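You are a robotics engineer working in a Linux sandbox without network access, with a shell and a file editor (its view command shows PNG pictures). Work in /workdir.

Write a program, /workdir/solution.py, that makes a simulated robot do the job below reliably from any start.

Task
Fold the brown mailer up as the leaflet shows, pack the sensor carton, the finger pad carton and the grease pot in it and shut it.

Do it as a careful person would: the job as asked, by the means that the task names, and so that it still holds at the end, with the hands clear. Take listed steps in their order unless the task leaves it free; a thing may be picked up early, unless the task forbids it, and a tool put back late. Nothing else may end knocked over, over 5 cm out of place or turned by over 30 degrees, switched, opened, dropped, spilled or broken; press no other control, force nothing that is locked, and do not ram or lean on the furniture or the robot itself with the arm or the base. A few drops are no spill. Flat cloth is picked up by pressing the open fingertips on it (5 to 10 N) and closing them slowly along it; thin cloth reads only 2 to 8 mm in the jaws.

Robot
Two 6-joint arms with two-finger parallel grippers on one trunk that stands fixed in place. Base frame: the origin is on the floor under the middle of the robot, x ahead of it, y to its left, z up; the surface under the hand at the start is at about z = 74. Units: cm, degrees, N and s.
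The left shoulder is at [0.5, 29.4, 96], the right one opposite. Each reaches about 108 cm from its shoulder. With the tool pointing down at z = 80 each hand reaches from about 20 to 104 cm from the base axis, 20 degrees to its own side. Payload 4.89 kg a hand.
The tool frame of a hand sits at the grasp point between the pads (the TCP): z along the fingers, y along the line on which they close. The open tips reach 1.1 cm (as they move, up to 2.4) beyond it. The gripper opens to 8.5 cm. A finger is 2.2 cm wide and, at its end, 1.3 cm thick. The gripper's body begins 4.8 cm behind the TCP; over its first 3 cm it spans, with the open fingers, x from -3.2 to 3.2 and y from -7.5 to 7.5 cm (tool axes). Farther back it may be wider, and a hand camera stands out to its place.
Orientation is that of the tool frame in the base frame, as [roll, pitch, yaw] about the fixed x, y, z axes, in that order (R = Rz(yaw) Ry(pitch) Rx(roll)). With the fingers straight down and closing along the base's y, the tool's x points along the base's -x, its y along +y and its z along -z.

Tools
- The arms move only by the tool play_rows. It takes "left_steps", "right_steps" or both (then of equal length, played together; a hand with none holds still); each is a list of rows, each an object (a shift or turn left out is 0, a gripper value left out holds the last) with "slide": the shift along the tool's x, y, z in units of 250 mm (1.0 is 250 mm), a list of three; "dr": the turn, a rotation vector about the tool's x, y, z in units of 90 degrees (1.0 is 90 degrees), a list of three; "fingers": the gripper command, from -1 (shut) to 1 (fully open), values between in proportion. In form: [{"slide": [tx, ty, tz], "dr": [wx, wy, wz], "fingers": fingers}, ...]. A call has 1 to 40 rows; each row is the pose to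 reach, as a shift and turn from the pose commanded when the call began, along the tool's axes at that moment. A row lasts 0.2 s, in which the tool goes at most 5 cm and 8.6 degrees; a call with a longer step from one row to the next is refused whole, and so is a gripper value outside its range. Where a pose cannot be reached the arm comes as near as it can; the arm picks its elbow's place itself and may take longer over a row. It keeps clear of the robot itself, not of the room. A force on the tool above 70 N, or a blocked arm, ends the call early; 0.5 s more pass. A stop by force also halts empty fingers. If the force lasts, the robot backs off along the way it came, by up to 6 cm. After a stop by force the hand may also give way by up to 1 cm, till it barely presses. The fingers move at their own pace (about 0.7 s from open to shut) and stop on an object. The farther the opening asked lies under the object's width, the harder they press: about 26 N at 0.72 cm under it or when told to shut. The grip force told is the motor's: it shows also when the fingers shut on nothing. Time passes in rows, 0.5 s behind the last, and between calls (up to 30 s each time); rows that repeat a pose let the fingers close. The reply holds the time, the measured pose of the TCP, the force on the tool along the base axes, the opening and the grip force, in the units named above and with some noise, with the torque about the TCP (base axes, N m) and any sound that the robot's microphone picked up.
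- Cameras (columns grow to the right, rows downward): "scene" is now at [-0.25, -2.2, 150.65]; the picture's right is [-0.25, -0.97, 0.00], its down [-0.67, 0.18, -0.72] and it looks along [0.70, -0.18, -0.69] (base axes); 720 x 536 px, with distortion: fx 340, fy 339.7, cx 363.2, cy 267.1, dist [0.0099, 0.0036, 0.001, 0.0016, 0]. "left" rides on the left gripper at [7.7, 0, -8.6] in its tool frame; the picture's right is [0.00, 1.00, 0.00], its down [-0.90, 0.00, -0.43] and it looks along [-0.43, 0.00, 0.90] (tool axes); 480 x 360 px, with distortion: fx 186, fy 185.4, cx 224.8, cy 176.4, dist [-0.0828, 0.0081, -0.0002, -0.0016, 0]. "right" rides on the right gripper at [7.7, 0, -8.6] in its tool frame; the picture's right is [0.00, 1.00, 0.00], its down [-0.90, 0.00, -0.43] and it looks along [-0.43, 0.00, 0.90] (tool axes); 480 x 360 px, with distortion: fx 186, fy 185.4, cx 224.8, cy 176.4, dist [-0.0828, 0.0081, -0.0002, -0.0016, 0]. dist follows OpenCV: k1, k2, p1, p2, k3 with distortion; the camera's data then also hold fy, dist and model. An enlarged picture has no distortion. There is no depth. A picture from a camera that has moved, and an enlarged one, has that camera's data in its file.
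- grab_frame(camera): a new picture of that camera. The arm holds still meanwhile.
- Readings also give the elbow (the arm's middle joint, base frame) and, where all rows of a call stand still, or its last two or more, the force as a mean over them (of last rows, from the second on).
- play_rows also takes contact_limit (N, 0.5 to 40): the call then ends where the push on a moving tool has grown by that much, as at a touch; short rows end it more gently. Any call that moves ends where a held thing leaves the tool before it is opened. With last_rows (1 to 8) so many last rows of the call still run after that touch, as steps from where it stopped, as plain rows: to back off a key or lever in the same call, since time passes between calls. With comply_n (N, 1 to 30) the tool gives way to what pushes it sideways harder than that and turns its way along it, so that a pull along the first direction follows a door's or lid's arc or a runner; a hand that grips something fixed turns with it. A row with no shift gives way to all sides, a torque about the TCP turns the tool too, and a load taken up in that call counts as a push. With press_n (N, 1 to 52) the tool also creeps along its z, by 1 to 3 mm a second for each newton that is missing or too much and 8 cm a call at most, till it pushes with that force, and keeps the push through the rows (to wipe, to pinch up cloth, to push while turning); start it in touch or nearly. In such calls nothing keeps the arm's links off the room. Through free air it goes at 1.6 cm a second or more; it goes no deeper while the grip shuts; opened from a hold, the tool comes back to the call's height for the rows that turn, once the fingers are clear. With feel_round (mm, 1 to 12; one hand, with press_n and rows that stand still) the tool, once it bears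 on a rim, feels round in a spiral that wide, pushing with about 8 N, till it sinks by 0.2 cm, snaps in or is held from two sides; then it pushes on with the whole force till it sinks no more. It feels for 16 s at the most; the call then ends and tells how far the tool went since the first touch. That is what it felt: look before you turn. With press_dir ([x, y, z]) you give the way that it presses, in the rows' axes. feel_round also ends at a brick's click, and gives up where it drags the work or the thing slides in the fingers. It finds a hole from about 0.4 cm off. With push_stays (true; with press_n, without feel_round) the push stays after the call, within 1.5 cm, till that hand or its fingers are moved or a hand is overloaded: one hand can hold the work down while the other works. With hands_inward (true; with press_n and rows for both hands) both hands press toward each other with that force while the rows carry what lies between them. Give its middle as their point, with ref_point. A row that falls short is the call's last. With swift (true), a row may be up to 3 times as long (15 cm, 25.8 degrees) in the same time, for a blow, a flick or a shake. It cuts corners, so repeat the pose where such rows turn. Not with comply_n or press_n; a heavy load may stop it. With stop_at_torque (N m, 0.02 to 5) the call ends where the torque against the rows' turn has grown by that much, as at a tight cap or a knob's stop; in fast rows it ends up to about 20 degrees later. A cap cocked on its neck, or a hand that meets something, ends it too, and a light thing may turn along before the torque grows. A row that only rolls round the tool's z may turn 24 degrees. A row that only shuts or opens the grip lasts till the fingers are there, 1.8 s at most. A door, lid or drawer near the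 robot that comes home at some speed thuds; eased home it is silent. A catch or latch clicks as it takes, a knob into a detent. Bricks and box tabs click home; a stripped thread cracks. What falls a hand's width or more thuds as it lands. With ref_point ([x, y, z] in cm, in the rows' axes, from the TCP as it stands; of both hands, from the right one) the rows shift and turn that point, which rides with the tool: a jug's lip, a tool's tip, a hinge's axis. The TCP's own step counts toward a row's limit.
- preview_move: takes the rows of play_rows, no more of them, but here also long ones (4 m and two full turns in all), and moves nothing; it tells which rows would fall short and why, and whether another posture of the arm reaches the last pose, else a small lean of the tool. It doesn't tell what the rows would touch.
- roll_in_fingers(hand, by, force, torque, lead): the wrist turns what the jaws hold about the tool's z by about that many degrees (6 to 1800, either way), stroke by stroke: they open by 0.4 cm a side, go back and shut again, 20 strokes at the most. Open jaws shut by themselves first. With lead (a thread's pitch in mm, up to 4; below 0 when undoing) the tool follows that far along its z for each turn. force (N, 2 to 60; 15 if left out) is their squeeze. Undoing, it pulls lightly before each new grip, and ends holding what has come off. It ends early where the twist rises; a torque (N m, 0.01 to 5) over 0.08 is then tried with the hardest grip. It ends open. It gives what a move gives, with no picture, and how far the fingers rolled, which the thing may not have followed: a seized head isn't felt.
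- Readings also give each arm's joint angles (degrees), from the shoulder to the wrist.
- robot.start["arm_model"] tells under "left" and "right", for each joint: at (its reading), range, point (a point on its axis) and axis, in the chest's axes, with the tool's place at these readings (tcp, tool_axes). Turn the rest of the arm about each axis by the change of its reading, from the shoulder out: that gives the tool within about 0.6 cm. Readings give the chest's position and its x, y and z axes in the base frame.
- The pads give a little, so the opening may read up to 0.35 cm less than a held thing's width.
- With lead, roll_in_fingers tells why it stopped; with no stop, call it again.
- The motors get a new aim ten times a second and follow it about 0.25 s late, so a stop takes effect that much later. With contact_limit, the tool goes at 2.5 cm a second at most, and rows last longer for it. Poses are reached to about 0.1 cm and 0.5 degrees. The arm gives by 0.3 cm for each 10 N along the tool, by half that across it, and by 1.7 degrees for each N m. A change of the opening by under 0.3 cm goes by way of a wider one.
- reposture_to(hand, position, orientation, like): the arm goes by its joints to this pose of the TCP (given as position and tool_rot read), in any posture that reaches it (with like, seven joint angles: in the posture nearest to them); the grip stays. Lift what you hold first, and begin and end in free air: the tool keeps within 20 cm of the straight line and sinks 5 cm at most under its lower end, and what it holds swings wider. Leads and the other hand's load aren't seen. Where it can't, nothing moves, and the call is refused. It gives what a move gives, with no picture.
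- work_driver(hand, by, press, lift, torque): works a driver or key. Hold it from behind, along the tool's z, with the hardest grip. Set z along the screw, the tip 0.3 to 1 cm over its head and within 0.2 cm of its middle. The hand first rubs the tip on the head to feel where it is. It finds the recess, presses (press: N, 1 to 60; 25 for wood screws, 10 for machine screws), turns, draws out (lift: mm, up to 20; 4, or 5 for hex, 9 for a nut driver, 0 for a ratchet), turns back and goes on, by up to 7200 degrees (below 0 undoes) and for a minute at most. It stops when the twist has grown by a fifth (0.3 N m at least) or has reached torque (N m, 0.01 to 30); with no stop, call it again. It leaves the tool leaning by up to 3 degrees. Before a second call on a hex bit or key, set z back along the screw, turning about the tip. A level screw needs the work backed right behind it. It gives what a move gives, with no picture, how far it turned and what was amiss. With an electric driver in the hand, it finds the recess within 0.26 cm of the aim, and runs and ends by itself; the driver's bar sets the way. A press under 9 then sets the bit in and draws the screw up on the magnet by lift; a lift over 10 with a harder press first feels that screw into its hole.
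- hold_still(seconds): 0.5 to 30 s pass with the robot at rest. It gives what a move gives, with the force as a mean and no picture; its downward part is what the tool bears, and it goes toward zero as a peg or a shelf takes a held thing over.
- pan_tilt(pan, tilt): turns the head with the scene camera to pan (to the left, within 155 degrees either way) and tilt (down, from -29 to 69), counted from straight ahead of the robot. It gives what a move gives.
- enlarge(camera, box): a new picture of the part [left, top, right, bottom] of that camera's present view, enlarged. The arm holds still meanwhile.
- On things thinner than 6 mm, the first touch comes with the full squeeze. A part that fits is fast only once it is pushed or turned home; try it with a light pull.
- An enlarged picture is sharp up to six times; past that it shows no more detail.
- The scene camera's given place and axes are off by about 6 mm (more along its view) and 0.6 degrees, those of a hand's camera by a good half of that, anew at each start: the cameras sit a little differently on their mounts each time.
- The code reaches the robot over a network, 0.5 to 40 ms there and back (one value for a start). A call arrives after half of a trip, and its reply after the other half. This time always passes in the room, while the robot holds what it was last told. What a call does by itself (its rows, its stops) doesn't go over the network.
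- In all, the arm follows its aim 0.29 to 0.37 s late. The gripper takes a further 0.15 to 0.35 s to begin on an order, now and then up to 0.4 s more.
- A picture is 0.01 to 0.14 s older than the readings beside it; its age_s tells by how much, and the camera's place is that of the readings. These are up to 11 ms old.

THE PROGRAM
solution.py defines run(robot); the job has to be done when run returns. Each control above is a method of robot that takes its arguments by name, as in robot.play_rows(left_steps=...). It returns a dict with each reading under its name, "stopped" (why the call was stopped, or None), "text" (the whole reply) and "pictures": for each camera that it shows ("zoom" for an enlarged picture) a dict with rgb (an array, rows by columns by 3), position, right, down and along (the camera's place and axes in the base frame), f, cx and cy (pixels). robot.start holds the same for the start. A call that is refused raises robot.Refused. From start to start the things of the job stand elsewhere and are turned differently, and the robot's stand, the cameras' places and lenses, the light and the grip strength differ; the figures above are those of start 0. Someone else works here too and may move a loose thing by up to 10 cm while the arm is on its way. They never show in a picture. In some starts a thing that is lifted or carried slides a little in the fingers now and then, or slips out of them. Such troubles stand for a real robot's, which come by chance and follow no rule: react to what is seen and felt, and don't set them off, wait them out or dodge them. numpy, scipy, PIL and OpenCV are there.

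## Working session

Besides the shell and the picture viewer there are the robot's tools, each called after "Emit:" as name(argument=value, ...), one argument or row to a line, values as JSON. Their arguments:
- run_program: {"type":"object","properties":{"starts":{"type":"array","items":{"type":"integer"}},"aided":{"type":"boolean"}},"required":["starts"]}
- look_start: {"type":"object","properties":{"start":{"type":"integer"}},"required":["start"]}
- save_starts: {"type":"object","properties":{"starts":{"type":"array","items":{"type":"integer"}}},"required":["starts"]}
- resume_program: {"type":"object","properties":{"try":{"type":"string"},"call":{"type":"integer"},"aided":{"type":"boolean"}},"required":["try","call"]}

Start 0 reads:
t: 0.0
left_position: [55.76, 5.53, 105.53]
left_tool_rot: [-180.0, 0.0, 180.0]
left_wrist_force: [0.5, 1.1, 0.8]
left_moment: [-0.01, -0.03, 0.0]
left_opening: 8.55
left_finger_force: 0.0
left_joint angles: [23.7, 16.0, 0.0, 84.5, 100.5, 90.0, 23.7]
left_elbow: [16.36, 36.57, 137.13]
right_position: [60.93, -37.09, 99.57]
right_tool_rot: [-180.0, 0.0, -180.0]
right_wrist_force: [0.6, -0.2, 0.0]
right_moment: [-0.02, -0.02, 0.01]
right_opening: 8.52
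right_finger_force: 0.1
right_joint angles: [-9.0, 9.4, 0.0, 101.7, 111.1, 90.0, -9.0]
right_elbow: [13.24, -42.46, 137.82]
chest position: [-0.01, 0.0, 96.0]
chest axes: [[1.0, 0.0002, 0.0], [-0.0002, 1.0, 0.0], [0.0, 0.0, 1.0]]
head pan, tilt: [-14.8, 43.9]
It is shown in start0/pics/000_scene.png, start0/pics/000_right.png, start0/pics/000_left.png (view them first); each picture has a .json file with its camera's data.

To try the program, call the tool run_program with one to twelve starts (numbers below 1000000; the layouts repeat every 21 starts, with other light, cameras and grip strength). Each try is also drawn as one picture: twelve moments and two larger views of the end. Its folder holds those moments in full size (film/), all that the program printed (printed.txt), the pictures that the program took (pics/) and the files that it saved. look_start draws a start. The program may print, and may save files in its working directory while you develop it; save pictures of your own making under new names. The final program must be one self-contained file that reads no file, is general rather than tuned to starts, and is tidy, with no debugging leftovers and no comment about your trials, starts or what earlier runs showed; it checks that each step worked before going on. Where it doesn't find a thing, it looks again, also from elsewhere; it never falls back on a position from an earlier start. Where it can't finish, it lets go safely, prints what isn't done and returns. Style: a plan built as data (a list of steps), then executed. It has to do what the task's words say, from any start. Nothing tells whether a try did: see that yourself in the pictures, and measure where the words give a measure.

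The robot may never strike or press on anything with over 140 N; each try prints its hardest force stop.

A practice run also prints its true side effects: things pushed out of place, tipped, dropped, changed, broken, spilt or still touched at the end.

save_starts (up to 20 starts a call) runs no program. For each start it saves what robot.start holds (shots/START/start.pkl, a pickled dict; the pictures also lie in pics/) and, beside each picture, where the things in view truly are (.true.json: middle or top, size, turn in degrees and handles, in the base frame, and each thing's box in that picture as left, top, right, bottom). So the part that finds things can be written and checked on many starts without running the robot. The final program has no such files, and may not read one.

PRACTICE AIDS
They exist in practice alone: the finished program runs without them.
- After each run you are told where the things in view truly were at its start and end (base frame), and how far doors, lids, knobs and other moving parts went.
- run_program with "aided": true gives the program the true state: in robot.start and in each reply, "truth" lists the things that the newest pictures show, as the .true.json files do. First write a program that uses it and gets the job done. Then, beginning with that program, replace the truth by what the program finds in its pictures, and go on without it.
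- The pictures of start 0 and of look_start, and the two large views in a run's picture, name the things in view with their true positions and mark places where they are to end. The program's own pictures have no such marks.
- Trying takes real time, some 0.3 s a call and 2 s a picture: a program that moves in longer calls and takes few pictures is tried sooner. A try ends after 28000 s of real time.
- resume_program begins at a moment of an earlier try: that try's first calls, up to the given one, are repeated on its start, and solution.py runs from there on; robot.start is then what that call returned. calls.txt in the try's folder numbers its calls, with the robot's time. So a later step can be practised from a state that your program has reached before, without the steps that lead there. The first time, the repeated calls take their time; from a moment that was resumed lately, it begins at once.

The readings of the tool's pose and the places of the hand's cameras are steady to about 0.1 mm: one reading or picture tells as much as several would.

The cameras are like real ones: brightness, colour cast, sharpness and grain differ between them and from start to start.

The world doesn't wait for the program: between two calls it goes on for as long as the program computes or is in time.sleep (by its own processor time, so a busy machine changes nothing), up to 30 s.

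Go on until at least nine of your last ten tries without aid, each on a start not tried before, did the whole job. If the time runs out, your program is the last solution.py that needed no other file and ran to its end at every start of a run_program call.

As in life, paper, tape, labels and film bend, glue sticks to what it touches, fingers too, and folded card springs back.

```bash
cd /workdir; ls -laR . | head -50; cat start0/pics/*.json; nproc; free -g; python3 -V
```

```text
.:
total 16
drwxr-xr-x  4 agent agent 4096 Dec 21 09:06 .
drwxr-xr-x 22 root  root  4096 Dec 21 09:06 ..
drwxr-xr-x  2 agent agent 4096 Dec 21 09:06 pics
drwxr-xr-x  3 agent agent 4096 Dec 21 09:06 start0

./pics:
total 8
drwxr-xr-x 2 agent agent 4096 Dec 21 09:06 .
drwxr-xr-x 4 agent agent 4096 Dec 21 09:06 ..

./start0:
total 12
drwxr-xr-x 3 agent agent 4096 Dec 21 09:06 .
drwxr-xr-x 4 agent agent 4096 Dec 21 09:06 ..
drwxr-xr-x 2 agent agent 4096 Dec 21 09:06 pics

./start0/pics:
total 984
drwxr-xr-x 2 agent agent   4096 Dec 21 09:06 .
drwxr-xr-x 3 agent agent   4096 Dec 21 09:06 ..
-rw-r--r-- 1 agent agent    269 Jan  1  1970 000_left.json
-rw-r--r-- 1 agent agent 251030 Jan  1  1970 000_left.png
-rw-r--r-- 1 agent agent    273 Jan  1  1970 000_right.json
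-rw-r--r-- 1 agent agent 238073 Jan  1  1970 000_right.png
-rw-r--r-- 1 agent agent    272 Jan  1  1970 000_scene.json
-rw-r--r-- 1 agent agent 488092 Jan  1  1970 000_scene.png
{"position": [48.09, 5.52, 114.1], "right": [-0.0012, 1.0, 0.0003], "down": [0.9031, 0.001, 0.4294], "along": [0.4294, 0.0007, -0.9031], "f": 186.0, "cx": 224.8, "cy": 176.4, "fy": 185.4, "dist": [-0.0828, 0.0081, -0.0002, -0.0016, 0], "model": "radial", "age_s": 0.05}{"position": [53.38, -37.01, 108.22], "right": [-0.0012, 1.0, 0.0002], "down": [0.9033, 0.001, 0.4291], "along": [0.4291, 0.0006, -0.9033], "f": 186.0, "cx": 224.8, "cy": 176.4, "fy": 185.4, "dist": [-0.0828, 0.0081, -0.0002, -0.0016, 0], "model": "radial", "age_s": 0.034}{"position": [-0.25, -2.2, 150.65], "right": [-0.2546, -0.9671, 0.0], "down": [-0.6709, 0.1766, -0.7202], "along": [0.6964, -0.1833, -0.6938], "f": 340.0, "cx": 363.2, "cy": 267.1, "fy": 339.7, "dist": [0.0099, 0.0036, 0.001, 0.0016, 0], "model": "radial", "age_s": 0.051}2
               total        used        free      shared  buff/cache   available
Mem:               3           0           3           0           0           3
Swap:              0           0           0
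Python 3.13.15
```

View /workdir/start0/pics/000_scene.png

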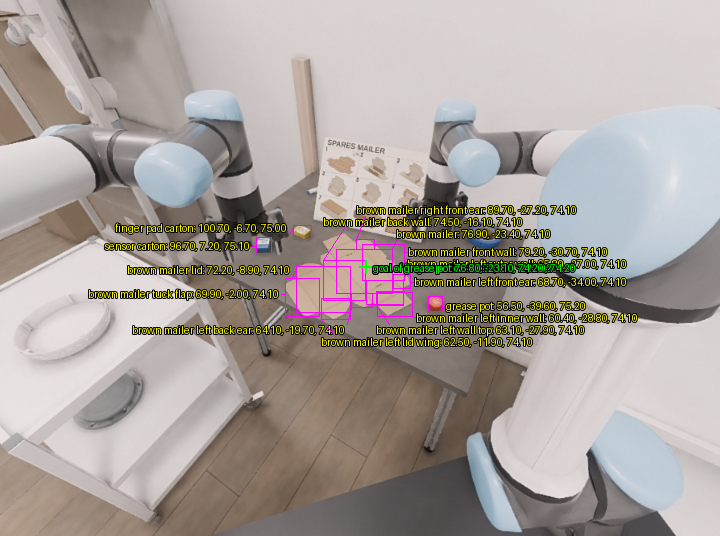

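View /workdir/start0/pics/000_right.png

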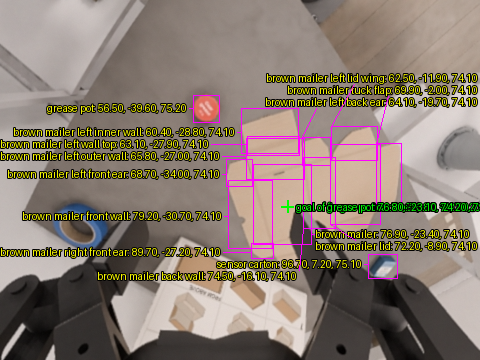

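View /workdir/start0/pics/000_left.png

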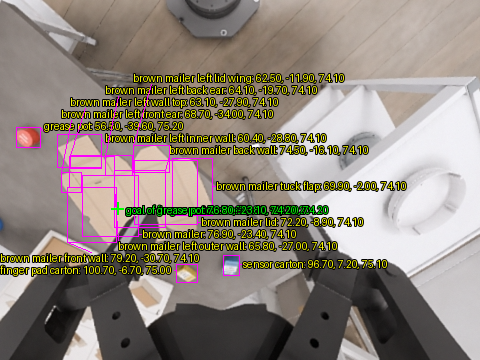

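Emit:
save_starts(
  starts=[0,1,2,3,4,5,6,7,8,9,10,11,12,13,14,15,16,17,18,19],
)

```text
shots/0: start.pkl, pics/000_scene.true.json, pics/000_right.true.json, pics/000_left.true.json
shots/1: start.pkl, pics/000_scene.true.json, pics/000_right.true.json, pics/000_left.true.json
shots/2: start.pkl, pics/000_scene.true.json, pics/000_right.true.json, pics/000_left.true.json
shots/3: start.pkl, pics/000_scene.true.json, pics/000_right.true.json, pics/000_left.true.json
shots/4: start.pkl, pics/000_scene.true.json, pics/000_right.true.json, pics/000_left.true.json
shots/5: start.pkl, pics/000_scene.true.json, pics/000_right.true.json, pics/000_left.true.json
shots/6: start.pkl, pics/000_scene.true.json, pics/000_right.true.json, pics/000_left.true.json
shots/7: start.pkl, pics/000_scene.true.json, pics/000_right.true.json, pics/000_left.true.json
shots/8: start.pkl, pics/000_scene.true.json, pics/000_right.true.json, pics/000_left.true.json
shots/9: start.pkl, pics/000_scene.true.json, pics/000_right.true.json, pics/000_left.true.json
shots/10: start.pkl, pics/000_scene.true.json, pics/000_right.true.json, pics/000_left.true.json
shots/11: start.pkl, pics/000_scene.true.json, pics/000_right.true.json, pics/000_left.true.json
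shots/12: start.pkl, pics/000_scene.true.json, pics/000_right.true.json, pics/000_left.true.json
shots/13: start.pkl, pics/000_scene.true.json, pics/000_right.true.json, pics/000_left.true.json
shots/14: start.pkl, pics/000_scene.true.json, pics/000_right.true.json, pics/000_left.true.json
shots/15: start.pkl, pics/000_scene.true.json, pics/000_right.true.json, pics/000_left.true.json
shots/16: start.pkl, pics/000_scene.true.json, pics/000_right.true.json, pics/000_left.true.json
shots/17: start.pkl, pics/000_scene.true.json, pics/000_right.true.json, pics/000_left.true.json
shots/18: start.pkl, pics/000_scene.true.json, pics/000_right.true.json, pics/000_left.true.json
shots/19: start.pkl, pics/000_scene.true.json, pics/000_right.true.json, pics/000_left.true.json
```

```bash
cd /workdir; ls -R shots | head -40; cat shots/0/pics/*scene*.true.json
```

```text
shots:
0
1
10
11
12
13
14
15
16
17
18
19
2
3
4
5
6
7
8
9

shots/0:
pics
start.pkl

shots/0/pics:
000_left.json
000_left.png
000_left.true.json
000_right.json
000_right.png
000_right.true.json
000_scene.json
000_scene.png
000_scene.true.json

shots/1:
pics
start.pkl
{"time_s": 0.0, "things": [{"name": "brown mailer", "centre": [76.9, -23.4, 74.1], "size": [18.1, 10.2, 0.2], "yaw": 18.0, "tilt": 0, "foot_top_z": [74.0, 74.2], "box": [336, 249, 392, 293]}, {"name": "sensor carton", "centre": [96.7, 7.2, 75.1], "size": [4.0, 6.0, 2.2], "yaw": 80.0, "tilt": 0, "foot_top_z": [74.0, 76.2], "box": [256, 237, 271, 253]}, {"name": "brown mailer inside", "top": [76.8, -23.1, 74.2], "size": [14.2, 7.6], "yaw": 18.0}, {"name": "finger pad carton", "centre": [100.7, -6.7, 75.0], "size": [3.6, 5.4, 2.0], "yaw": -49.0, "tilt": 0, "foot_top_z": [74.0, 76.0], "box": [293, 225, 311, 239]}, {"name": "grease pot", "centre": [56.5, -39.6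, 75.2], "size": [4.0, 4.0, 2.4], "yaw": 38.0, "tilt": 0, "foot_top_z": [74.0, 76.4], "box": [428, 296, 442, 311]}, {"name": "brown mailer left inner wall", "centre": [60.4, -28.8, 74.1], "handles": [[58.7, -29.3, 74.1]], "moves": "turns", "axis": [-0.31, 0.95, 0.0], "pivot": [62.8, -28.0, 74.1], "now": -0.0, "shut_open": [90.0, 0.0], "box": [377, 292, 412, 316]}, {"name": "brown mailer left front ear", "centre": [68.7, -34.0, 74.1], "handles": [[67.0, -34.2, 74.1]], "moves": "turns", "axis": [-0.31, 0.95, 0.0], "pivot": [70.9, -33.5, 74.1], "now": -0.0, "shut_open": [90.0, 0.0], "box": [393, 274, 410, 288]}, {"name": "brown mailer left wall top", "centre": [63.1, -27.9, 74.1], "moves": "turns", "axis": [-0.31, 0.95, 0.0], "pivot": [63.3, -27.8, 74.1], "now": -0.0, "shut_open": [90.0, 0.0], "box": [376, 291, 403, 305]}, {"name": "brown mailer left outer wall", "centre": [65.8, -27.0, 74.1], "moves": "turns", "axis": [-0.31, 0.95, 0.0], "pivot": [68.2, -26.2, 74.1], "now": -0.0, "shut_open": [90.0, 0.0], "box": [366, 280, 403, 304]}, {"name": "brown mailer left back ear", "centre": [64.1, -19.7, 74.1], "handles": [[62.6, -20.6, 74.1]], "moves": "turns", "axis": [-0.31, 0.95, 0.0], "pivot": [66.1, -18.8, 74.1], "now": 0.0, "shut_open": [90.0, 0.0], "box": [351, 293, 372, 307]}, {"name": "brown mailer front wall", "centre": [79.2, -30.7, 74.1], "moves": "turns", "axis": [-0.95, -0.31, 0.0], "pivot": [78.5, -28.3, 74.1], "now": 0.0, "shut_open": [90.0, 0.0], "box": [362, 244, 404, 280]}, {"name": "brown mailer tuck flap", "centre": [69.9, -2.0, 74.1], "handles": [[69.5, -0.5, 74.1]], "moves": "turns", "axis": [0.95, 0.31, 0.0], "pivot": [70.6, -4.2, 74.1], "now": -0.0, "shut_open": [90.0, 0.0], "box": [285, 278, 319, 316]}, {"name": "brown mailer back wall", "centre": [74.5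, -16.1, 74.1], "moves": "turns", "axis": [0.95, 0.31, 0.0], "pivot": [75.3, -18.6, 74.1], "now": -0.0, "shut_open": [90.0, 0.0], "box": [323, 260, 365, 300]}, {"name": "brown mailer left lid wing", "centre": [62.5, -11.9, 74.1], "handles": [[60.5, -11.4, 74.1]], "moves": "turns", "axis": [-0.31, 0.95, 0.0], "pivot": [64.3, -11.5, 74.1], "now": 0.0, "shut_open": [90.0, 0.0], "box": [321, 298, 350, 319]}, {"name": "brown mailer lid", "centre": [72.2, -8.9, 74.1], "moves": "turns", "axis": [0.95, 0.31, 0.0], "pivot": [73.7, -13.6, 74.1], "now": -0.0, "shut_open": [90.0, 0.0], "box": [296, 266, 350, 312]}, {"name": "brown mailer right front ear", "centre": [89.7, -27.2, 74.1], "handles": [[91.2, -26.3, 74.1]], "moves": "turns", "axis": [0.31, -0.95, 0.0], "pivot": [87.7, -28.1, 74.1], "now": -0.0, "shut_open": [90.0, 0.0], "box": [356, 239, 374, 249]}]}
```

```bash
cd /workdir; cat > show_true.py <<'E'
import json,sys,glob
for s in sys.argv[1:]:
    T={}
    for f in glob.glob(f'shots/{s}/pics/*.true.json'):
        for t in json.load(open(f))['things']:
            T[t['name']]=t
    print('==',s)
    for k in sorted(T):
        t=dict(T[k]); t.pop('box',None); t.pop('name'); print(k,t)
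E
python3 show_true.py 0 1; python3 - <<'E'
import pickle
d=pickle.load(open('/workdir/shots/0/start.pkl','rb'))
for k,v in d.items():
    if k=='pictures':
        for c,p in v.items(): print(c,{a:(b.shape if hasattr(b,'shape') else b) for a,b in p.items()})
    else: print(k,v)
E
```

```text
== 0
brown mailer {'centre': [76.9, -23.4, 74.1], 'size': [18.1, 10.2, 0.2], 'yaw': 18.0, 'tilt': 0, 'foot_top_z': [74.0, 74.2]}
brown mailer back wall {'centre': [74.5, -16.1, 74.1], 'moves': 'turns', 'axis': [0.95, 0.31, 0.0], 'pivot': [75.3, -18.6, 74.1], 'now': -0.0, 'shut_open': [90.0, 0.0]}
brown mailer front wall {'centre': [79.2, -30.7, 74.1], 'moves': 'turns', 'axis': [-0.95, -0.31, 0.0], 'pivot': [78.5, -28.3, 74.1], 'now': 0.0, 'shut_open': [90.0, 0.0]}
brown mailer inside {'top': [76.8, -23.1, 74.2], 'size': [14.2, 7.6], 'yaw': 18.0}
brown mailer left back ear {'centre': [64.1, -19.7, 74.1], 'handles': [[62.6, -20.6, 74.1]], 'moves': 'turns', 'axis': [-0.31, 0.95, 0.0], 'pivot': [66.1, -18.8, 74.1], 'now': 0.0, 'shut_open': [90.0, 0.0]}
brown mailer left front ear {'centre': [68.7, -34.0, 74.1], 'handles': [[67.0, -34.2, 74.1]], 'moves': 'turns', 'axis': [-0.31, 0.95, 0.0], 'pivot': [70.9, -33.5, 74.1], 'now': -0.0, 'shut_open': [90.0, 0.0]}
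brown mailer left inner wall {'centre': [60.4, -28.8, 74.1], 'handles': [[58.7, -29.3, 74.1]], 'moves': 'turns', 'axis': [-0.31, 0.95, 0.0], 'pivot': [62.8, -28.0, 74.1], 'now': -0.0, 'shut_open': [90.0, 0.0]}
brown mailer left lid wing {'centre': [62.5, -11.9, 74.1], 'handles': [[60.5, -11.4, 74.1]], 'moves': 'turns', 'axis': [-0.31, 0.95, 0.0], 'pivot': [64.3, -11.5, 74.1], 'now': 0.0, 'shut_open': [90.0, 0.0]}
brown mailer left outer wall {'centre': [65.8, -27.0, 74.1], 'moves': 'turns', 'axis': [-0.31, 0.95, 0.0], 'pivot': [68.2, -26.2, 74.1], 'now': -0.0, 'shut_open': [90.0, 0.0]}
brown mailer left wall top {'centre': [63.1, -27.9, 74.1], 'moves': 'turns', 'axis': [-0.31, 0.95, 0.0], 'pivot': [63.3, -27.8, 74.1], 'now': -0.0, 'shut_open': [90.0, 0.0]}
brown mailer lid {'centre': [72.2, -8.9, 74.1], 'moves': 'turns', 'axis': [0.95, 0.31, 0.0], 'pivot': [73.7, -13.6, 74.1], 'now': -0.0, 'shut_open': [90.0, 0.0]}
brown mailer right front ear {'centre': [89.7, -27.2, 74.1], 'handles': [[91.2, -26.3, 74.1]], 'moves': 'turns', 'axis': [0.31, -0.95, 0.0], 'pivot': [87.7, -28.1, 74.1], 'now': -0.0, 'shut_open': [90.0, 0.0]}
brown mailer tuck flap {'centre': [69.9, -2.0, 74.1], 'handles': [[69.5, -0.5, 74.1]], 'moves': 'turns', 'axis': [0.95, 0.31, 0.0], 'pivot': [70.6, -4.2, 74.1], 'now': -0.0, 'shut_open': [90.0, 0.0]}
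finger pad carton {'centre': [100.7, -6.7, 75.0], 'size': [3.6, 5.4, 2.0], 'yaw': -49.0, 'tilt': 0, 'foot_top_z': [74.0, 76.0]}
grease pot {'centre': [56.5, -39.6, 75.2], 'size': [4.0, 4.0, 2.4], 'yaw': 38.0, 'tilt': 0, 'foot_top_z': [74.0, 76.4]}
sensor carton {'centre': [96.7, 7.2, 75.1], 'size': [4.0, 6.0, 2.2], 'yaw': 80.0, 'tilt': 0, 'foot_top_z': [74.0, 76.2]}
== 1
brown mailer {'centre': [79.1, -15.7, 74.1], 'size': [18.1, 10.2, 0.2], 'yaw': -148.0, 'tilt': 0, 'foot_top_z': [74.0, 74.2]}
brown mailer front wall {'centre': [75.0, -9.2, 74.1], 'moves': 'turns', 'axis': [0.85, 0.53, 0.0], 'pivot': [76.4, -11.4, 74.1], 'now': 0.0, 'shut_open': [90.0, 0.0]}
brown mailer inside {'top': [79.3, -16.1, 74.2], 'size': [14.2, 7.6], 'yaw': -148.0}
brown mailer left front ear {'centre': [84.5, -3.5, 74.1], 'handles': [[86.1, -2.9, 74.1]], 'moves': 'turns', 'axis': [0.53, -0.85, 0.0], 'pivot': [82.5, -4.5, 74.1], 'now': -0.0, 'shut_open': [90.0, 0.0]}
brown mailer right back ear {'centre': [73.7, -28.0, 74.1], 'handles': [[72.0, -28.5, 74.1]], 'moves': 'turns', 'axis': [-0.53, 0.85, 0.0], 'pivot': [75.7, -27.0, 74.1], 'now': 0.0, 'shut_open': [90.0, 0.0]}
brown mailer right front ear {'centre': [65.7, -15.2, 74.1], 'handles': [[64.5, -16.4, 74.1]], 'moves': 'turns', 'axis': [-0.53, 0.85, 0.0], 'pivot': [67.5, -13.8, 74.1], 'now': -0.0, 'shut_open': [90.0, 0.0]}
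brown mailer right inner wall {'centre': [64.4, -24.9, 74.1], 'handles': [[62.9, -25.8, 74.1]], 'moves': 'turns', 'axis': [-0.53, 0.85, 0.0], 'pivot': [66.5, -23.5, 74.1], 'now': -0.0, 'shut_open': [90.0, 0.0]}
brown mailer right lid wing {'centre': [78.6, -34.2, 74.1], 'handles': [[77.7, -36.0, 74.1]], 'moves': 'turns', 'axis': [-0.53, 0.85, 0.0], 'pivot': [80.1, -33.0, 74.1], 'now': 0.0, 'shut_open': [90.0, 0.0]}
brown mailer right outer wall {'centre': [69.1, -21.9, 74.1], 'moves': 'turns', 'axis': [-0.53, 0.85, 0.0], 'pivot': [71.4, -20.5, 74.1], 'now': -0.0, 'shut_open': [90.0, 0.0]}
brown mailer right wall top {'centre': [66.7, -23.4, 74.1], 'moves': 'turns', 'axis': [-0.53, 0.85, 0.0], 'pivot': [67.0, -23.3, 74.1], 'now': -0.0, 'shut_open': [90.0, 0.0]}
finger pad carton {'centre': [104.3, -12.3, 75.0], 'size': [3.6, 5.4, 2.0], 'yaw': -82.0, 'tilt': 0, 'foot_top_z': [74.0, 76.0]}
grease pot {'centre': [59.4, -43.9, 75.2], 'size': [4.0, 4.0, 2.4], 'yaw': -5.0, 'tilt': 0, 'foot_top_z': [74.0, 76.4]}
masking tape {'centre': [81.5, -76.8, 75.2], 'size': [11.2, 11.2, 2.5], 'yaw': -135.0, 'tilt': 0, 'foot_top_z': [74.0, 76.5]}
sensor carton {'centre': [98.4, -2.7, 75.1], 'size': [4.0, 6.0, 2.2], 'yaw': -44.0, 'tilt': 0, 'foot_top_z': [74.0, 76.2]}
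stopped None
text t: 0.0
left_position: [55.76, 5.53, 105.53]
left_tool_rot: [-180.0, 0.0, 180.0]
left_wrist_force: [0.5, 1.1, 0.8]
left_moment: [-0.01, -0.03, 0.0]
left_opening: 8.55
left_finger_force: 0.0
left_joint angles: [23.7, 16.0, 0.0, 84.5, 100.5, 90.0, 23.7]
left_elbow: [16.36, 36.57, 137.13]
right_position: [60.93, -37.09, 99.57]
right_tool_rot: [-180.0, 0.0, -180.0]
right_wrist_force: [0.6, -0.2, 0.0]
right_moment: [-0.02, -0.02, 0.01]
right_opening: 8.52
right_finger_force: 0.1
right_joint angles: [-9.0, 9.4, 0.0, 101.7, 111.1, 90.0, -9.0]
right_elbow: [13.24, -42.46, 137.82]
chest position: [-0.01, 0.0, 96.0]
chest axes: [[1.0, 0.0002, 0.0], [-0.0002, 1.0, 0.0], [0.0, 0.0, 1.0]]
head pan, tilt: [-14.8, 43.9]
t 0.0
left_position [55.76, 5.53, 105.53]
left_tool_rot [-180.0, 0.0, 180.0]
left_wrist_force [0.5, 1.1, 0.8]
left_moment [-0.01, -0.03, 0.0]
left_opening 8.55
left_finger_force 0.0
left_joint angles [23.7, 16.0, 0.0, 84.5, 100.5, 90.0, 23.7]
left_elbow [16.36, 36.57, 137.13]
right_position [60.93, -37.09, 99.57]
right_tool_rot [-180.0, 0.0, -180.0]
right_wrist_force [0.6, -0.2, 0.0]
right_moment [-0.02, -0.02, 0.01]
right_opening 8.52
right_finger_force 0.1
right_joint angles [-9.0, 9.4, 0.0, 101.7, 111.1, 90.0, -9.0]
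right_elbow [13.24, -42.46, 137.82]
chest position [-0.01, 0.0, 96.0]
chest axes [[1.0, 0.0002, 0.0], [-0.0002, 1.0, 0.0], [0.0, 0.0, 1.0]]
head pan, tilt [-14.8, 43.9]
scene {'position': (3,), 'right': (3,), 'down': (3,), 'along': (3,), 'f': 340.0, 'cx': 363.2, 'cy': 267.1, 'fy': 339.7, 'dist': (5,), 'model': 'radial', 'age_s': 0.051, 'rgb': (536, 720, 3)}
right {'position': (3,), 'right': (3,), 'down': (3,), 'along': (3,), 'f': 186.0, 'cx': 224.8, 'cy': 176.4, 'fy': 185.4, 'dist': (5,), 'model': 'radial', 'age_s': 0.034, 'rgb': (360, 480, 3)}
left {'position': (3,), 'right': (3,), 'down': (3,), 'along': (3,), 'f': 186.0, 'cx': 224.8, 'cy': 176.4, 'fy': 185.4, 'dist': (5,), 'model': 'radial', 'age_s': 0.05, 'rgb': (360, 480, 3)}
arm_model {'left': {'at': [23.68, 15.96, 0.0, 84.51, 100.48, 90.0, 23.69], 'range': [[-170.0, 170.0], [-95.0, 112.0], [0.0, 0.0], [2.0, 164.0], [-66.0, 273.0], [-170.0, 170.0], [-175.0, 175.0]], 'point': [[6.0, 42.0, 0.0], [0.46, 29.36, 0.0], [0.46, 29.36, 0.0], [16.42, 36.66, 40.86], [51.72, 21.18, 33.73], [46.62, 9.55, 33.73], [55.78, 5.53, 23.73]], 'axis': [[0.0, 0.0, -1.0], [0.4017, 0.9158, 0.0], [0.0, 0.0, 0.0], [0.4017, 0.9158, 0.0], [-0.4017, -0.9158, 0.0], [0.9158, -0.4017, 0.0], [0.0, 0.0, 1.0]], 'slides': [False, False, False, False, False, False, False], 'tcp': [55.78, 5.53, 9.53], 'tool_axes': [[-1.0, -0.0002, 0.0], [-0.0002, 1.0, 0.0], [0.0, 0.0, -1.0]]}, 'right': {'at': [-8.96, 9.4, 0.0, 101.75, 111.13, 90.01, -8.96], 'range': [[-170.0, 170.0], [-95.0, 112.0], [0.0, 0.0], [2.0, 164.0], [-66.0, 273.0], [-170.0, 170.0], [-175.0, 175.0]], 'point': [[6.0, -42.0, 0.0], [8.15, -28.37, 0.0], [8.15, -28.37, 0.0], [12.97, -42.39, 41.93], [49.08, -48.08, 27.79], [51.06, -35.54, 27.79], [60.94, -37.1, 17.78]], 'axis': [[0.0, 0.0, 1.0], [0.1558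, 0.9878, 0.0], [0.0, 0.0, 0.0], [0.1558, 0.9878, 0.0], [-0.1558, -0.9878, 0.0], [-0.9878, 0.1558, 0.0002], [-0.0003, -0.0001, -1.0]], 'slides': [False, False, False, False, False, False, False], 'tcp': [60.93, -37.1, 3.58], 'tool_axes': [[-1.0, -0.0001, 0.0003], [-0.0001, 1.0, -0.0001], [-0.0003, -0.0001, -1.0]]}}
```

```bash
cd /workdir; python3 - <<'E'
import json,glob,pickle
import numpy as np
for s in range(20):
    T={}
    for f in glob.glob(f'shots/{s}/pics/*.true.json'):
        for t in json.load(open(f))['things']:
            T[t['name']]=t
    d=pickle.load(open(f'shots/{s}/start.pkl','rb'))
    print(s, ' | '.join(f"{k[:6]} {T[k]['centre']} {T[k]['size']} {T[k]['yaw']}" for k in ['brown mailer','sensor carton','finger pad carton','grease pot'] if k in T), [k for k in T if not k.startswith('brown mailer') and k not in ['sensor carton','finger pad carton','grease pot']])
    print('     ',d['left_position'],d['right_position'],d.get('head pan, tilt'),d.get('chest position'))
E
python3 - <<'E'
from PIL import Image
ims=[Image.open(f'/workdir/shots/{s}/pics/000_scene.png') for s in range(12)]
W,H=ims[0].size
for k in range(2):
    o=Image.new('RGB',(W*3,H*2))
    for i in range(6): o.paste(ims[k*6+i],((i%3)*W,(i//3)*H))
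    o.save(f'/workdir/m{k}.png')
E
```

```text
0 brown  [76.9, -23.4, 74.1] [18.1, 10.2, 0.2] 18.0 | sensor [96.7, 7.2, 75.1] [4.0, 6.0, 2.2] 80.0 | finger [100.7, -6.7, 75.0] [3.6, 5.4, 2.0] -49.0 | grease [56.5, -39.6, 75.2] [4.0, 4.0, 2.4] 38.0 []
      [55.76, 5.53, 105.53] [60.93, -37.09, 99.57] [-14.8, 43.9] [-0.01, 0.0, 96.0]
1 brown  [79.1, -15.7, 74.1] [18.1, 10.2, 0.2] -148.0 | sensor [98.4, -2.7, 75.1] [4.0, 6.0, 2.2] -44.0 | finger [104.3, -12.3, 75.0] [3.6, 5.4, 2.0] -82.0 | grease [59.4, -43.9, 75.2] [4.0, 4.0, 2.4] -5.0 ['masking tape']
      [58.69, 10.64, 105.11] [61.44, -50.55, 105.04] [-17.7, 38.0] [-0.02, 0.01, 96.0]
2 brown  [55.7, 56.0, 74.1] [18.1, 10.2, 0.2] -136.0 | sensor [47.3, 74.8, 75.1] [4.0, 6.0, 2.2] 6.0 | finger [59.7, 80.1, 75.0] [3.6, 5.4, 2.0] 99.0 | grease [47.0, 13.1, 75.2] [4.0, 4.0, 2.4] -55.0 ['shallow arm cover']
      [16.18, 80.15, 105.26] [55.97, 2.63, 103.51] [38.1, 50.0] [-0.0, 0.01, 96.01]
3 brown  [81.5, -19.0, 74.1] [18.1, 10.2, 0.2] 43.0 | sensor [86.6, 11.0, 75.1] [4.0, 6.0, 2.2] 0.0 | finger [91.8, 2.5, 75.0] [3.6, 5.4, 2.0] -129.0 | grease [47.0, -21.2, 75.2] [4.0, 4.0, 2.4] 103.0 []
      [54.87, 11.49, 107.95] [56.71, -28.34, 106.5] [-3.8, 47.8] [-0.0, -0.01, 96.0]
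4 brown  [80.6, -10.5, 74.1] [18.1, 10.2, 0.2] 150.0 | sensor [88.0, 6.5, 75.1] [4.0, 6.0, 2.2] 83.0 | finger [105.9, 11.0, 75.0] [3.6, 5.4, 2.0] -135.0 | grease [69.5, -39.4, 75.2] [4.0, 4.0, 2.4] 157.0 []
      [62.43, 20.26, 100.8] [61.77, -37.29, 99.59] [-14.3, 37.2] [-0.01, -0.01, 96.0]
5 brown  [71.0, -1.5, 74.1] [18.1, 10.2, 0.2] -127.0 | sensor [86.0, 23.7, 75.1] [4.0, 6.0, 2.2] -8.0 | finger [95.9, 13.8, 75.0] [3.6, 5.4, 2.0] 74.0 | grease [49.4, -12.4, 75.2] [4.0, 4.0, 2.4] -27.0 []
      [64.04, 29.19, 101.67] [64.01, -20.34, 99.44] [2.0, 47.3] [0.0, 0.01, 95.99]
6 brown  [72.5, -5.3, 74.1] [18.1, 10.2, 0.2] 172.0 | sensor [95.1, 15.4, 75.1] [4.0, 6.0, 2.2] 89.0 | finger [99.5, -0.2, 75.0] [3.6, 5.4, 2.0] 82.0 | grease [52.8, -28.8, 75.2] [4.0, 4.0, 2.4] 169.0 []
      [64.56, 20.22, 101.4] [61.13, -32.26, 105.81] [-9.1, 45.3] [0.01, -0.0, 95.99]
7 brown  [67.8, -19.6, 74.1] [18.1, 10.2, 0.2] 39.0 | sensor [88.9, 19.5, 75.1] [4.0, 6.0, 2.2] 142.0 | finger [101.7, 0.3, 75.0] [3.6, 5.4, 2.0] -11.0 | grease [49.0, -34.5, 75.2] [4.0, 4.0, 2.4] -168.0 []
      [55.29, 9.19, 98.23] [69.21, -40.3, 98.8] [-8.9, 45.6] [-0.0, 0.01, 96.0]
8 brown  [72.0, -1.6, 74.1] [18.1, 10.2, 0.2] -114.0 | sensor [91.4, -0.9, 75.3] [4.0, 6.0, 2.2] 163.0 | finger [97.3, 21.5, 75.0] [3.6, 5.4, 2.0] -97.0 | grease [44.4, -16.5, 75.2] [4.0, 4.0, 2.4] -29.0 ['mailer leaflet']
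      [56.36, 20.6, 107.15] [62.87, -26.33, 97.92] [-3.0, 40.9] [0.01, -0.0, 96.0]
9 brown  [73.3, -17.4, 74.1] [18.1, 10.2, 0.2] 21.0 | sensor [86.5, 16.3, 75.1] [4.0, 6.0, 2.2] 131.0 | finger [94.0, 11.0, 75.0] [3.6, 5.4, 2.0] -41.0 | grease [58.9, -35.7, 75.2] [4.0, 4.0, 2.4] 52.0 ['mailer leaflet']
      [58.81, 18.53, 104.39] [71.04, -33.3, 99.25] [-10.7, 45.6] [-0.0, -0.01, 96.01]
10 brown  [66.2, -15.5, 74.1] [18.1, 10.2, 0.2] -122.0 | sensor [94.8, -1.0, 75.1] [4.0, 6.0, 2.2] -81.0 | finger [87.6, 19.1, 75.0] [3.6, 5.4, 2.0] 163.0 | grease [69.8, -39.6, 75.2] [4.0, 4.0, 2.4] -21.0 []
      [54.82, 11.8, 108.07] [56.53, -35.82, 100.11] [-7.2, 45.5] [0.01, 0.01, 96.01]
11 brown  [60.6, 52.3, 74.1] [18.1, 10.2, 0.2] 95.0 | sensor [54.8, 79.3, 75.1] [4.0, 6.0, 2.2] 178.0 | finger [44.0, 76.5, 75.0] [3.6, 5.4, 2.0] -173.0 | grease [56.7, 16.8, 75.2] [4.0, 4.0, 2.4] 169.0 []
      [34.98, 89.7, 106.39] [56.05, 1.22, 101.82] [36.1, 52.2] [0.0, 0.0, 95.98]
12 brown  [64.6, 37.9, 74.1] [18.1, 10.2, 0.2] -114.0 | sensor [54.9, 72.5, 75.1] [4.0, 6.0, 2.2] 137.0 | finger [81.6, 70.8, 75.0] [3.6, 5.4, 2.0] -57.0 | grease [69.2, 6.8, 75.2] [4.0, 4.0, 2.4] -130.0 []
      [43.84, 47.55, 100.79] [55.95, 3.63, 101.82] [25.5, 41.0] [0.01, -0.0, 96.0]
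13 brown  [77.7, -16.5, 74.1] [18.1, 10.2, 0.2] 70.0 | sensor [84.3, 7.9, 75.1] [4.0, 6.0, 2.2] -88.0 | finger [96.0, 10.7, 75.0] [3.6, 5.4, 2.0] 144.0 | grease [51.8, -25.1, 75.2] [4.0, 4.0, 2.4] -15.0 []
      [59.2, 19.1, 101.96] [51.09, -33.98, 106.08] [-4.3, 46.4] [0.01, 0.01, 95.99]
14 brown  [50.6, 44.7, 74.1] [18.1, 10.2, 0.2] -107.0 | sensor [64.1, 62.1, 75.1] [4.0, 6.0, 2.2] 71.0 | finger [40.8, 73.7, 75.0] [3.6, 5.4, 2.0] 44.0 | grease [60.9, 19.1, 75.2] [4.0, 4.0, 2.4] 0.0 []
      [50.15, 58.11, 98.19] [46.57, 8.93, 102.28] [49.3, 47.2] [0.01, 0.01, 95.98]
15 brown  [82.4, -3.2, 74.1] [18.1, 10.2, 0.2] 74.0 | sensor [99.5, 22.4, 75.1] [4.0, 6.0, 2.2] 119.0 | finger [106.9, 17.7, 75.0] [3.6, 5.4, 2.0] 13.0 | grease [58.2, -19.6, 75.2] [4.0, 4.0, 2.4] -6.0 []
      [53.17, 17.79, 103.99] [64.49, -32.36, 99.17] [-3.0, 44.1] [-0.01, 0.0, 96.0]
16 brown  [78.5, -18.4, 74.1] [18.1, 10.2, 0.2] 18.0 | sensor [105.7, 16.0, 75.1] [4.0, 6.0, 2.2] 149.0 | finger [89.1, 15.7, 75.0] [3.6, 5.4, 2.0] -123.0 | grease [57.1, -17.7, 75.2] [4.0, 4.0, 2.4] -55.0 []
      [66.56, 25.41, 100.19] [51.91, -32.16, 100.56] [-4.2, 44.1] [0.01, -0.0, 96.0]
17 brown  [49.6, 46.0, 74.1] [18.1, 10.2, 0.2] 27.0 | sensor [47.1, 81.9, 75.1] [4.0, 6.0, 2.2] -106.0 | finger [60.7, 73.9, 75.0] [3.6, 5.4, 2.0] 139.0 | grease [40.0, 24.4, 75.2] [4.0, 4.0, 2.4] -58.0 []
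      [31.1, 78.33, 107.78] [56.04, 1.53, 101.31] [43.2, 57.1] [0.0, -0.0, 96.0]
18 brown  [83.6, -2.5, 74.1] [18.1, 10.2, 0.2] 146.0 | sensor [93.1, 19.0, 75.1] [4.0, 6.0, 2.2] -34.0 | finger [103.2, 8.5, 75.0] [3.6, 5.4, 2.0] 62.0 | grease [68.8, -31.4, 75.2] [4.0, 4.0, 2.4] -62.0 ['shallow arm cover']
      [70.68, 34.58, 99.28] [57.73, -32.63, 98.95] [-3.8, 41.1] [-0.0, -0.01, 95.99]
19 brown  [71.7, -23.9, 74.1] [18.1, 10.2, 0.2] 14.0 | sensor [81.5, 5.7, 75.1] [4.0, 6.0, 2.2] -17.0 | finger [100.4, 8.3, 75.0] [3.6, 5.4, 2.0] -123.0 | grease [50.5, -30.8, 75.2] [4.0, 4.0, 2.4] -150.0 []
      [55.64, 6.76, 104.57] [56.3, -41.78, 102.35] [-13.1, 46.5] [-0.02, 0.02, 95.99]
```

View /workdir/m0.png

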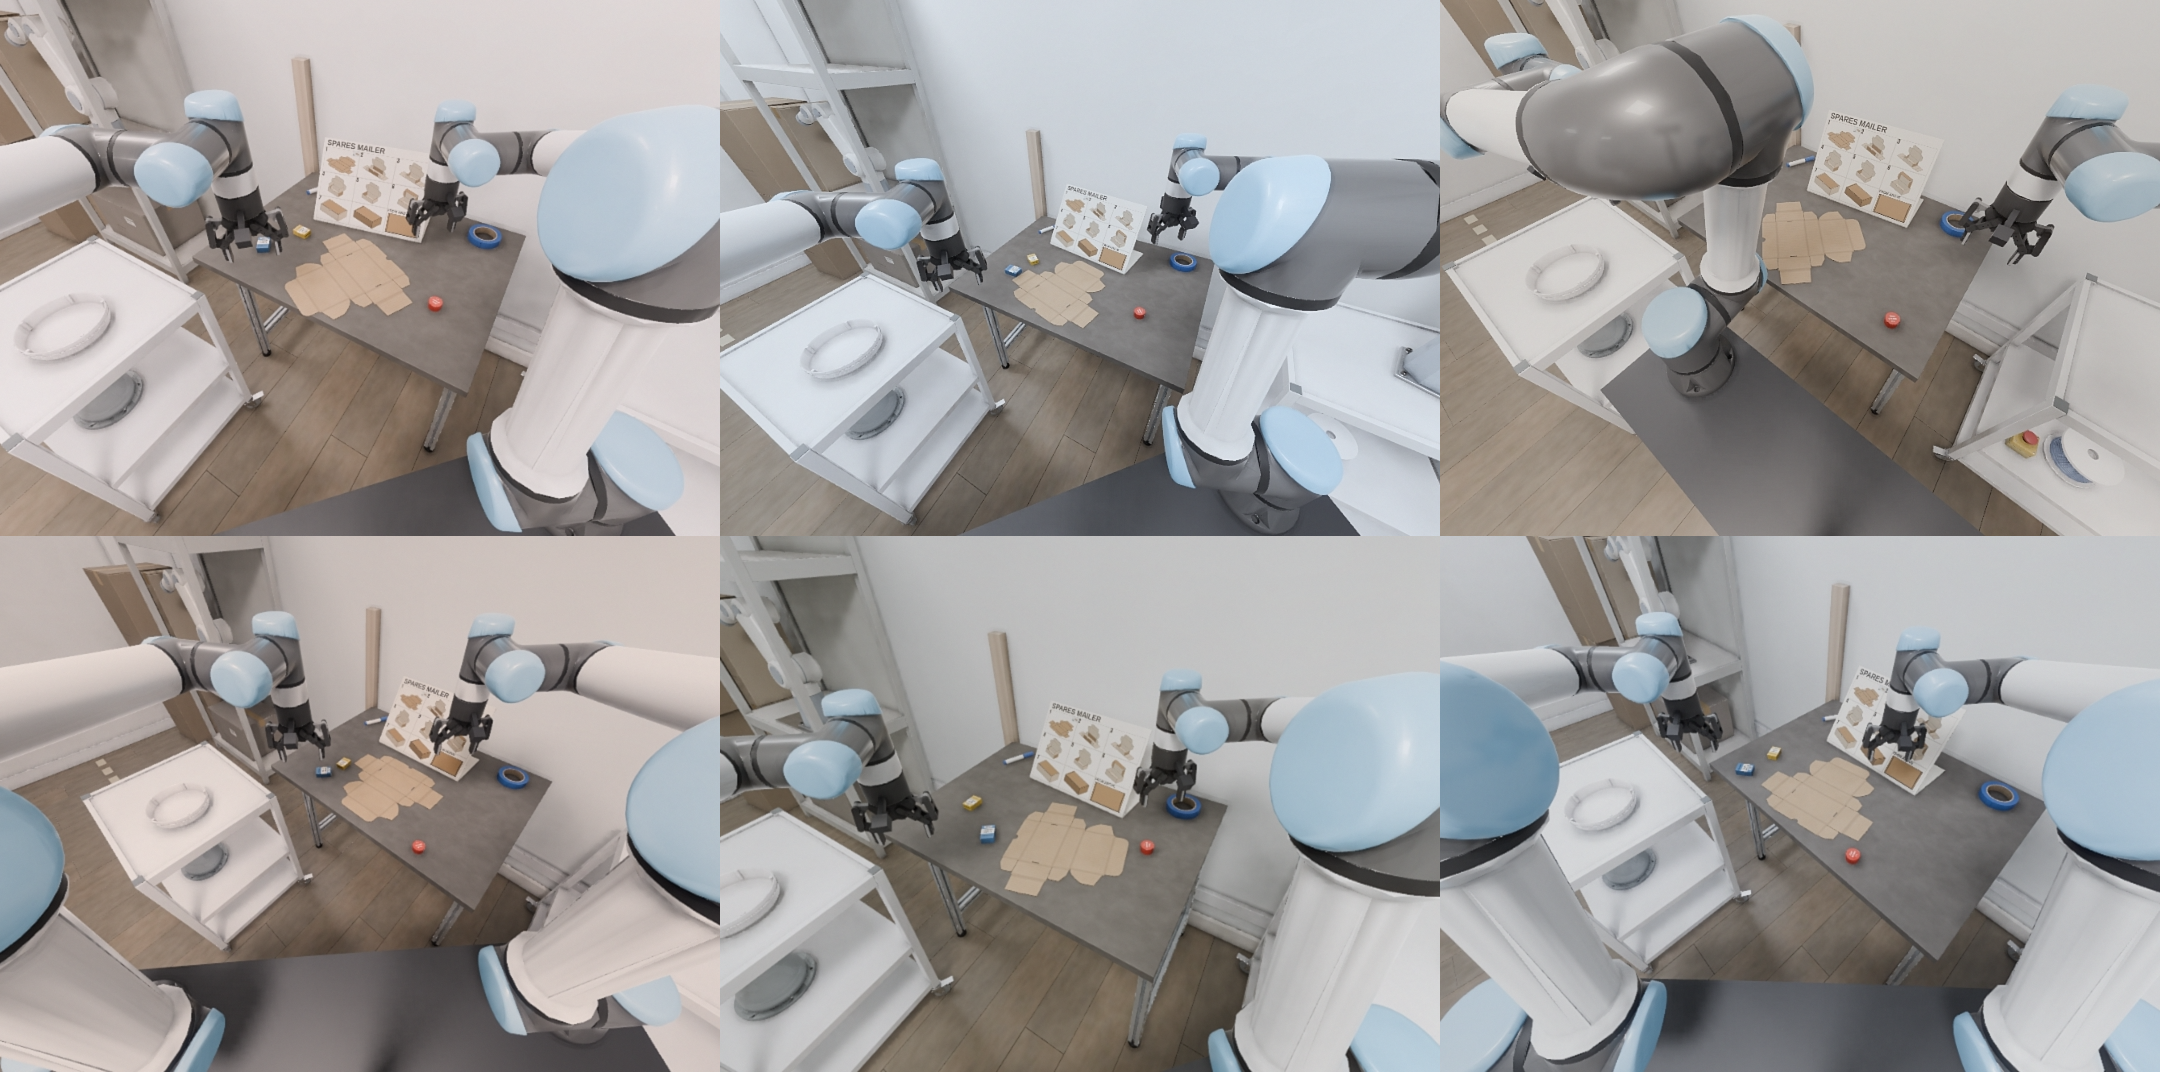

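View /workdir/m1.png

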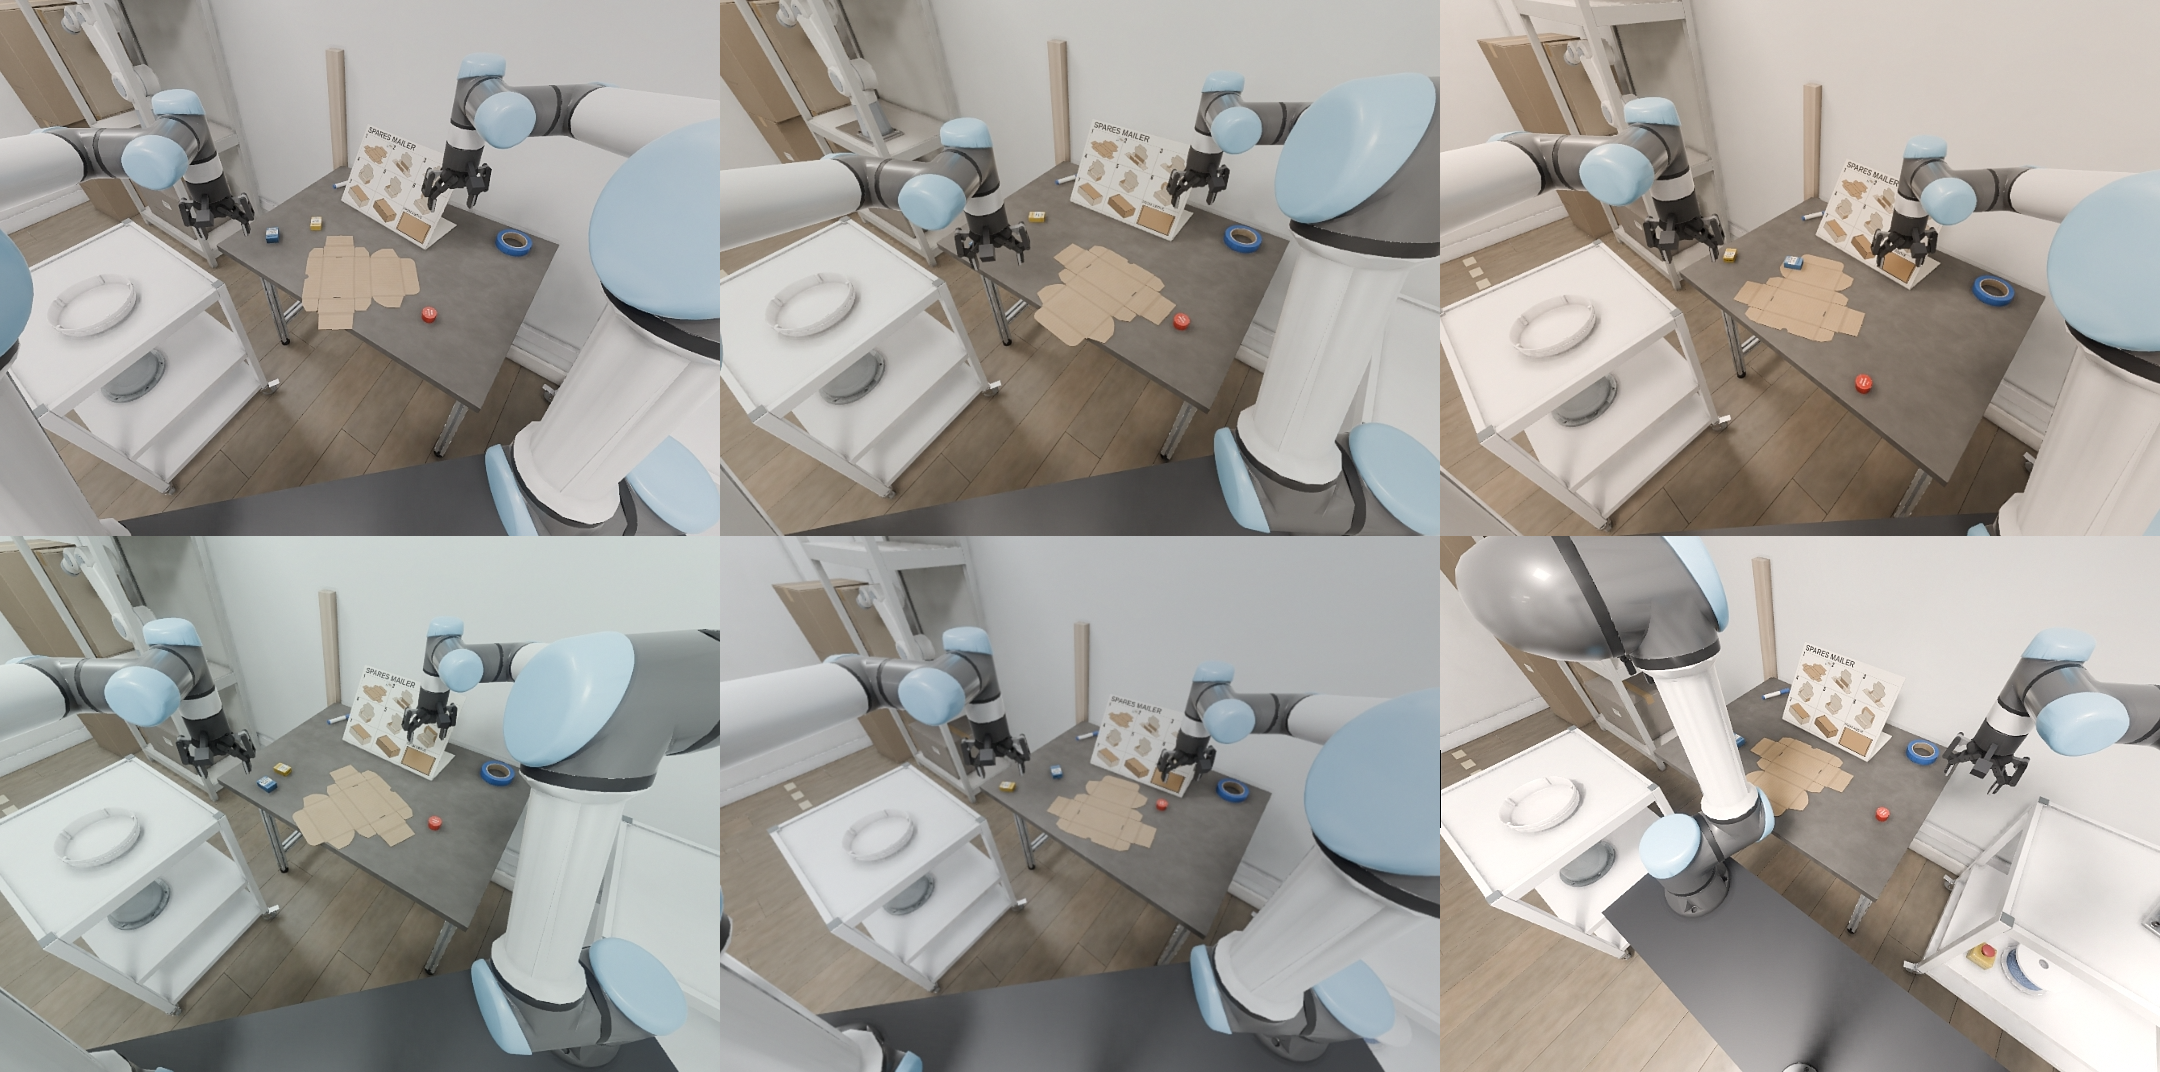

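```bash
cd /workdir; cat > solution.py <<'E'
import numpy as np
from PIL import Image
def run(robot):
    print([m for m in dir(robot) if not m.startswith('_')])
    for i,box in enumerate([[310,110,430,240],[310,130,400,190],[310,165,400,225],[360,130,440,240]]):
        pass
    boxes=[[1025-720,160,1145-720,290],[1035-720,165,1095-720,215],[1075-720,170,1140-720,225],[1025-720,200,1085-720,250],[1070-720,205,1135-720,280],[270,255,410,365]]
    for b in boxes:
        r=robot.enlarge(camera='scene',box=b)
        print(r['text'])
        p=r['pictures']['zoom']
        print({k:(v.shape if hasattr(v,'shape') else v) for k,v in p.items()})
    print(robot.start.get('truth'))
E
```

```text
(no output)
```

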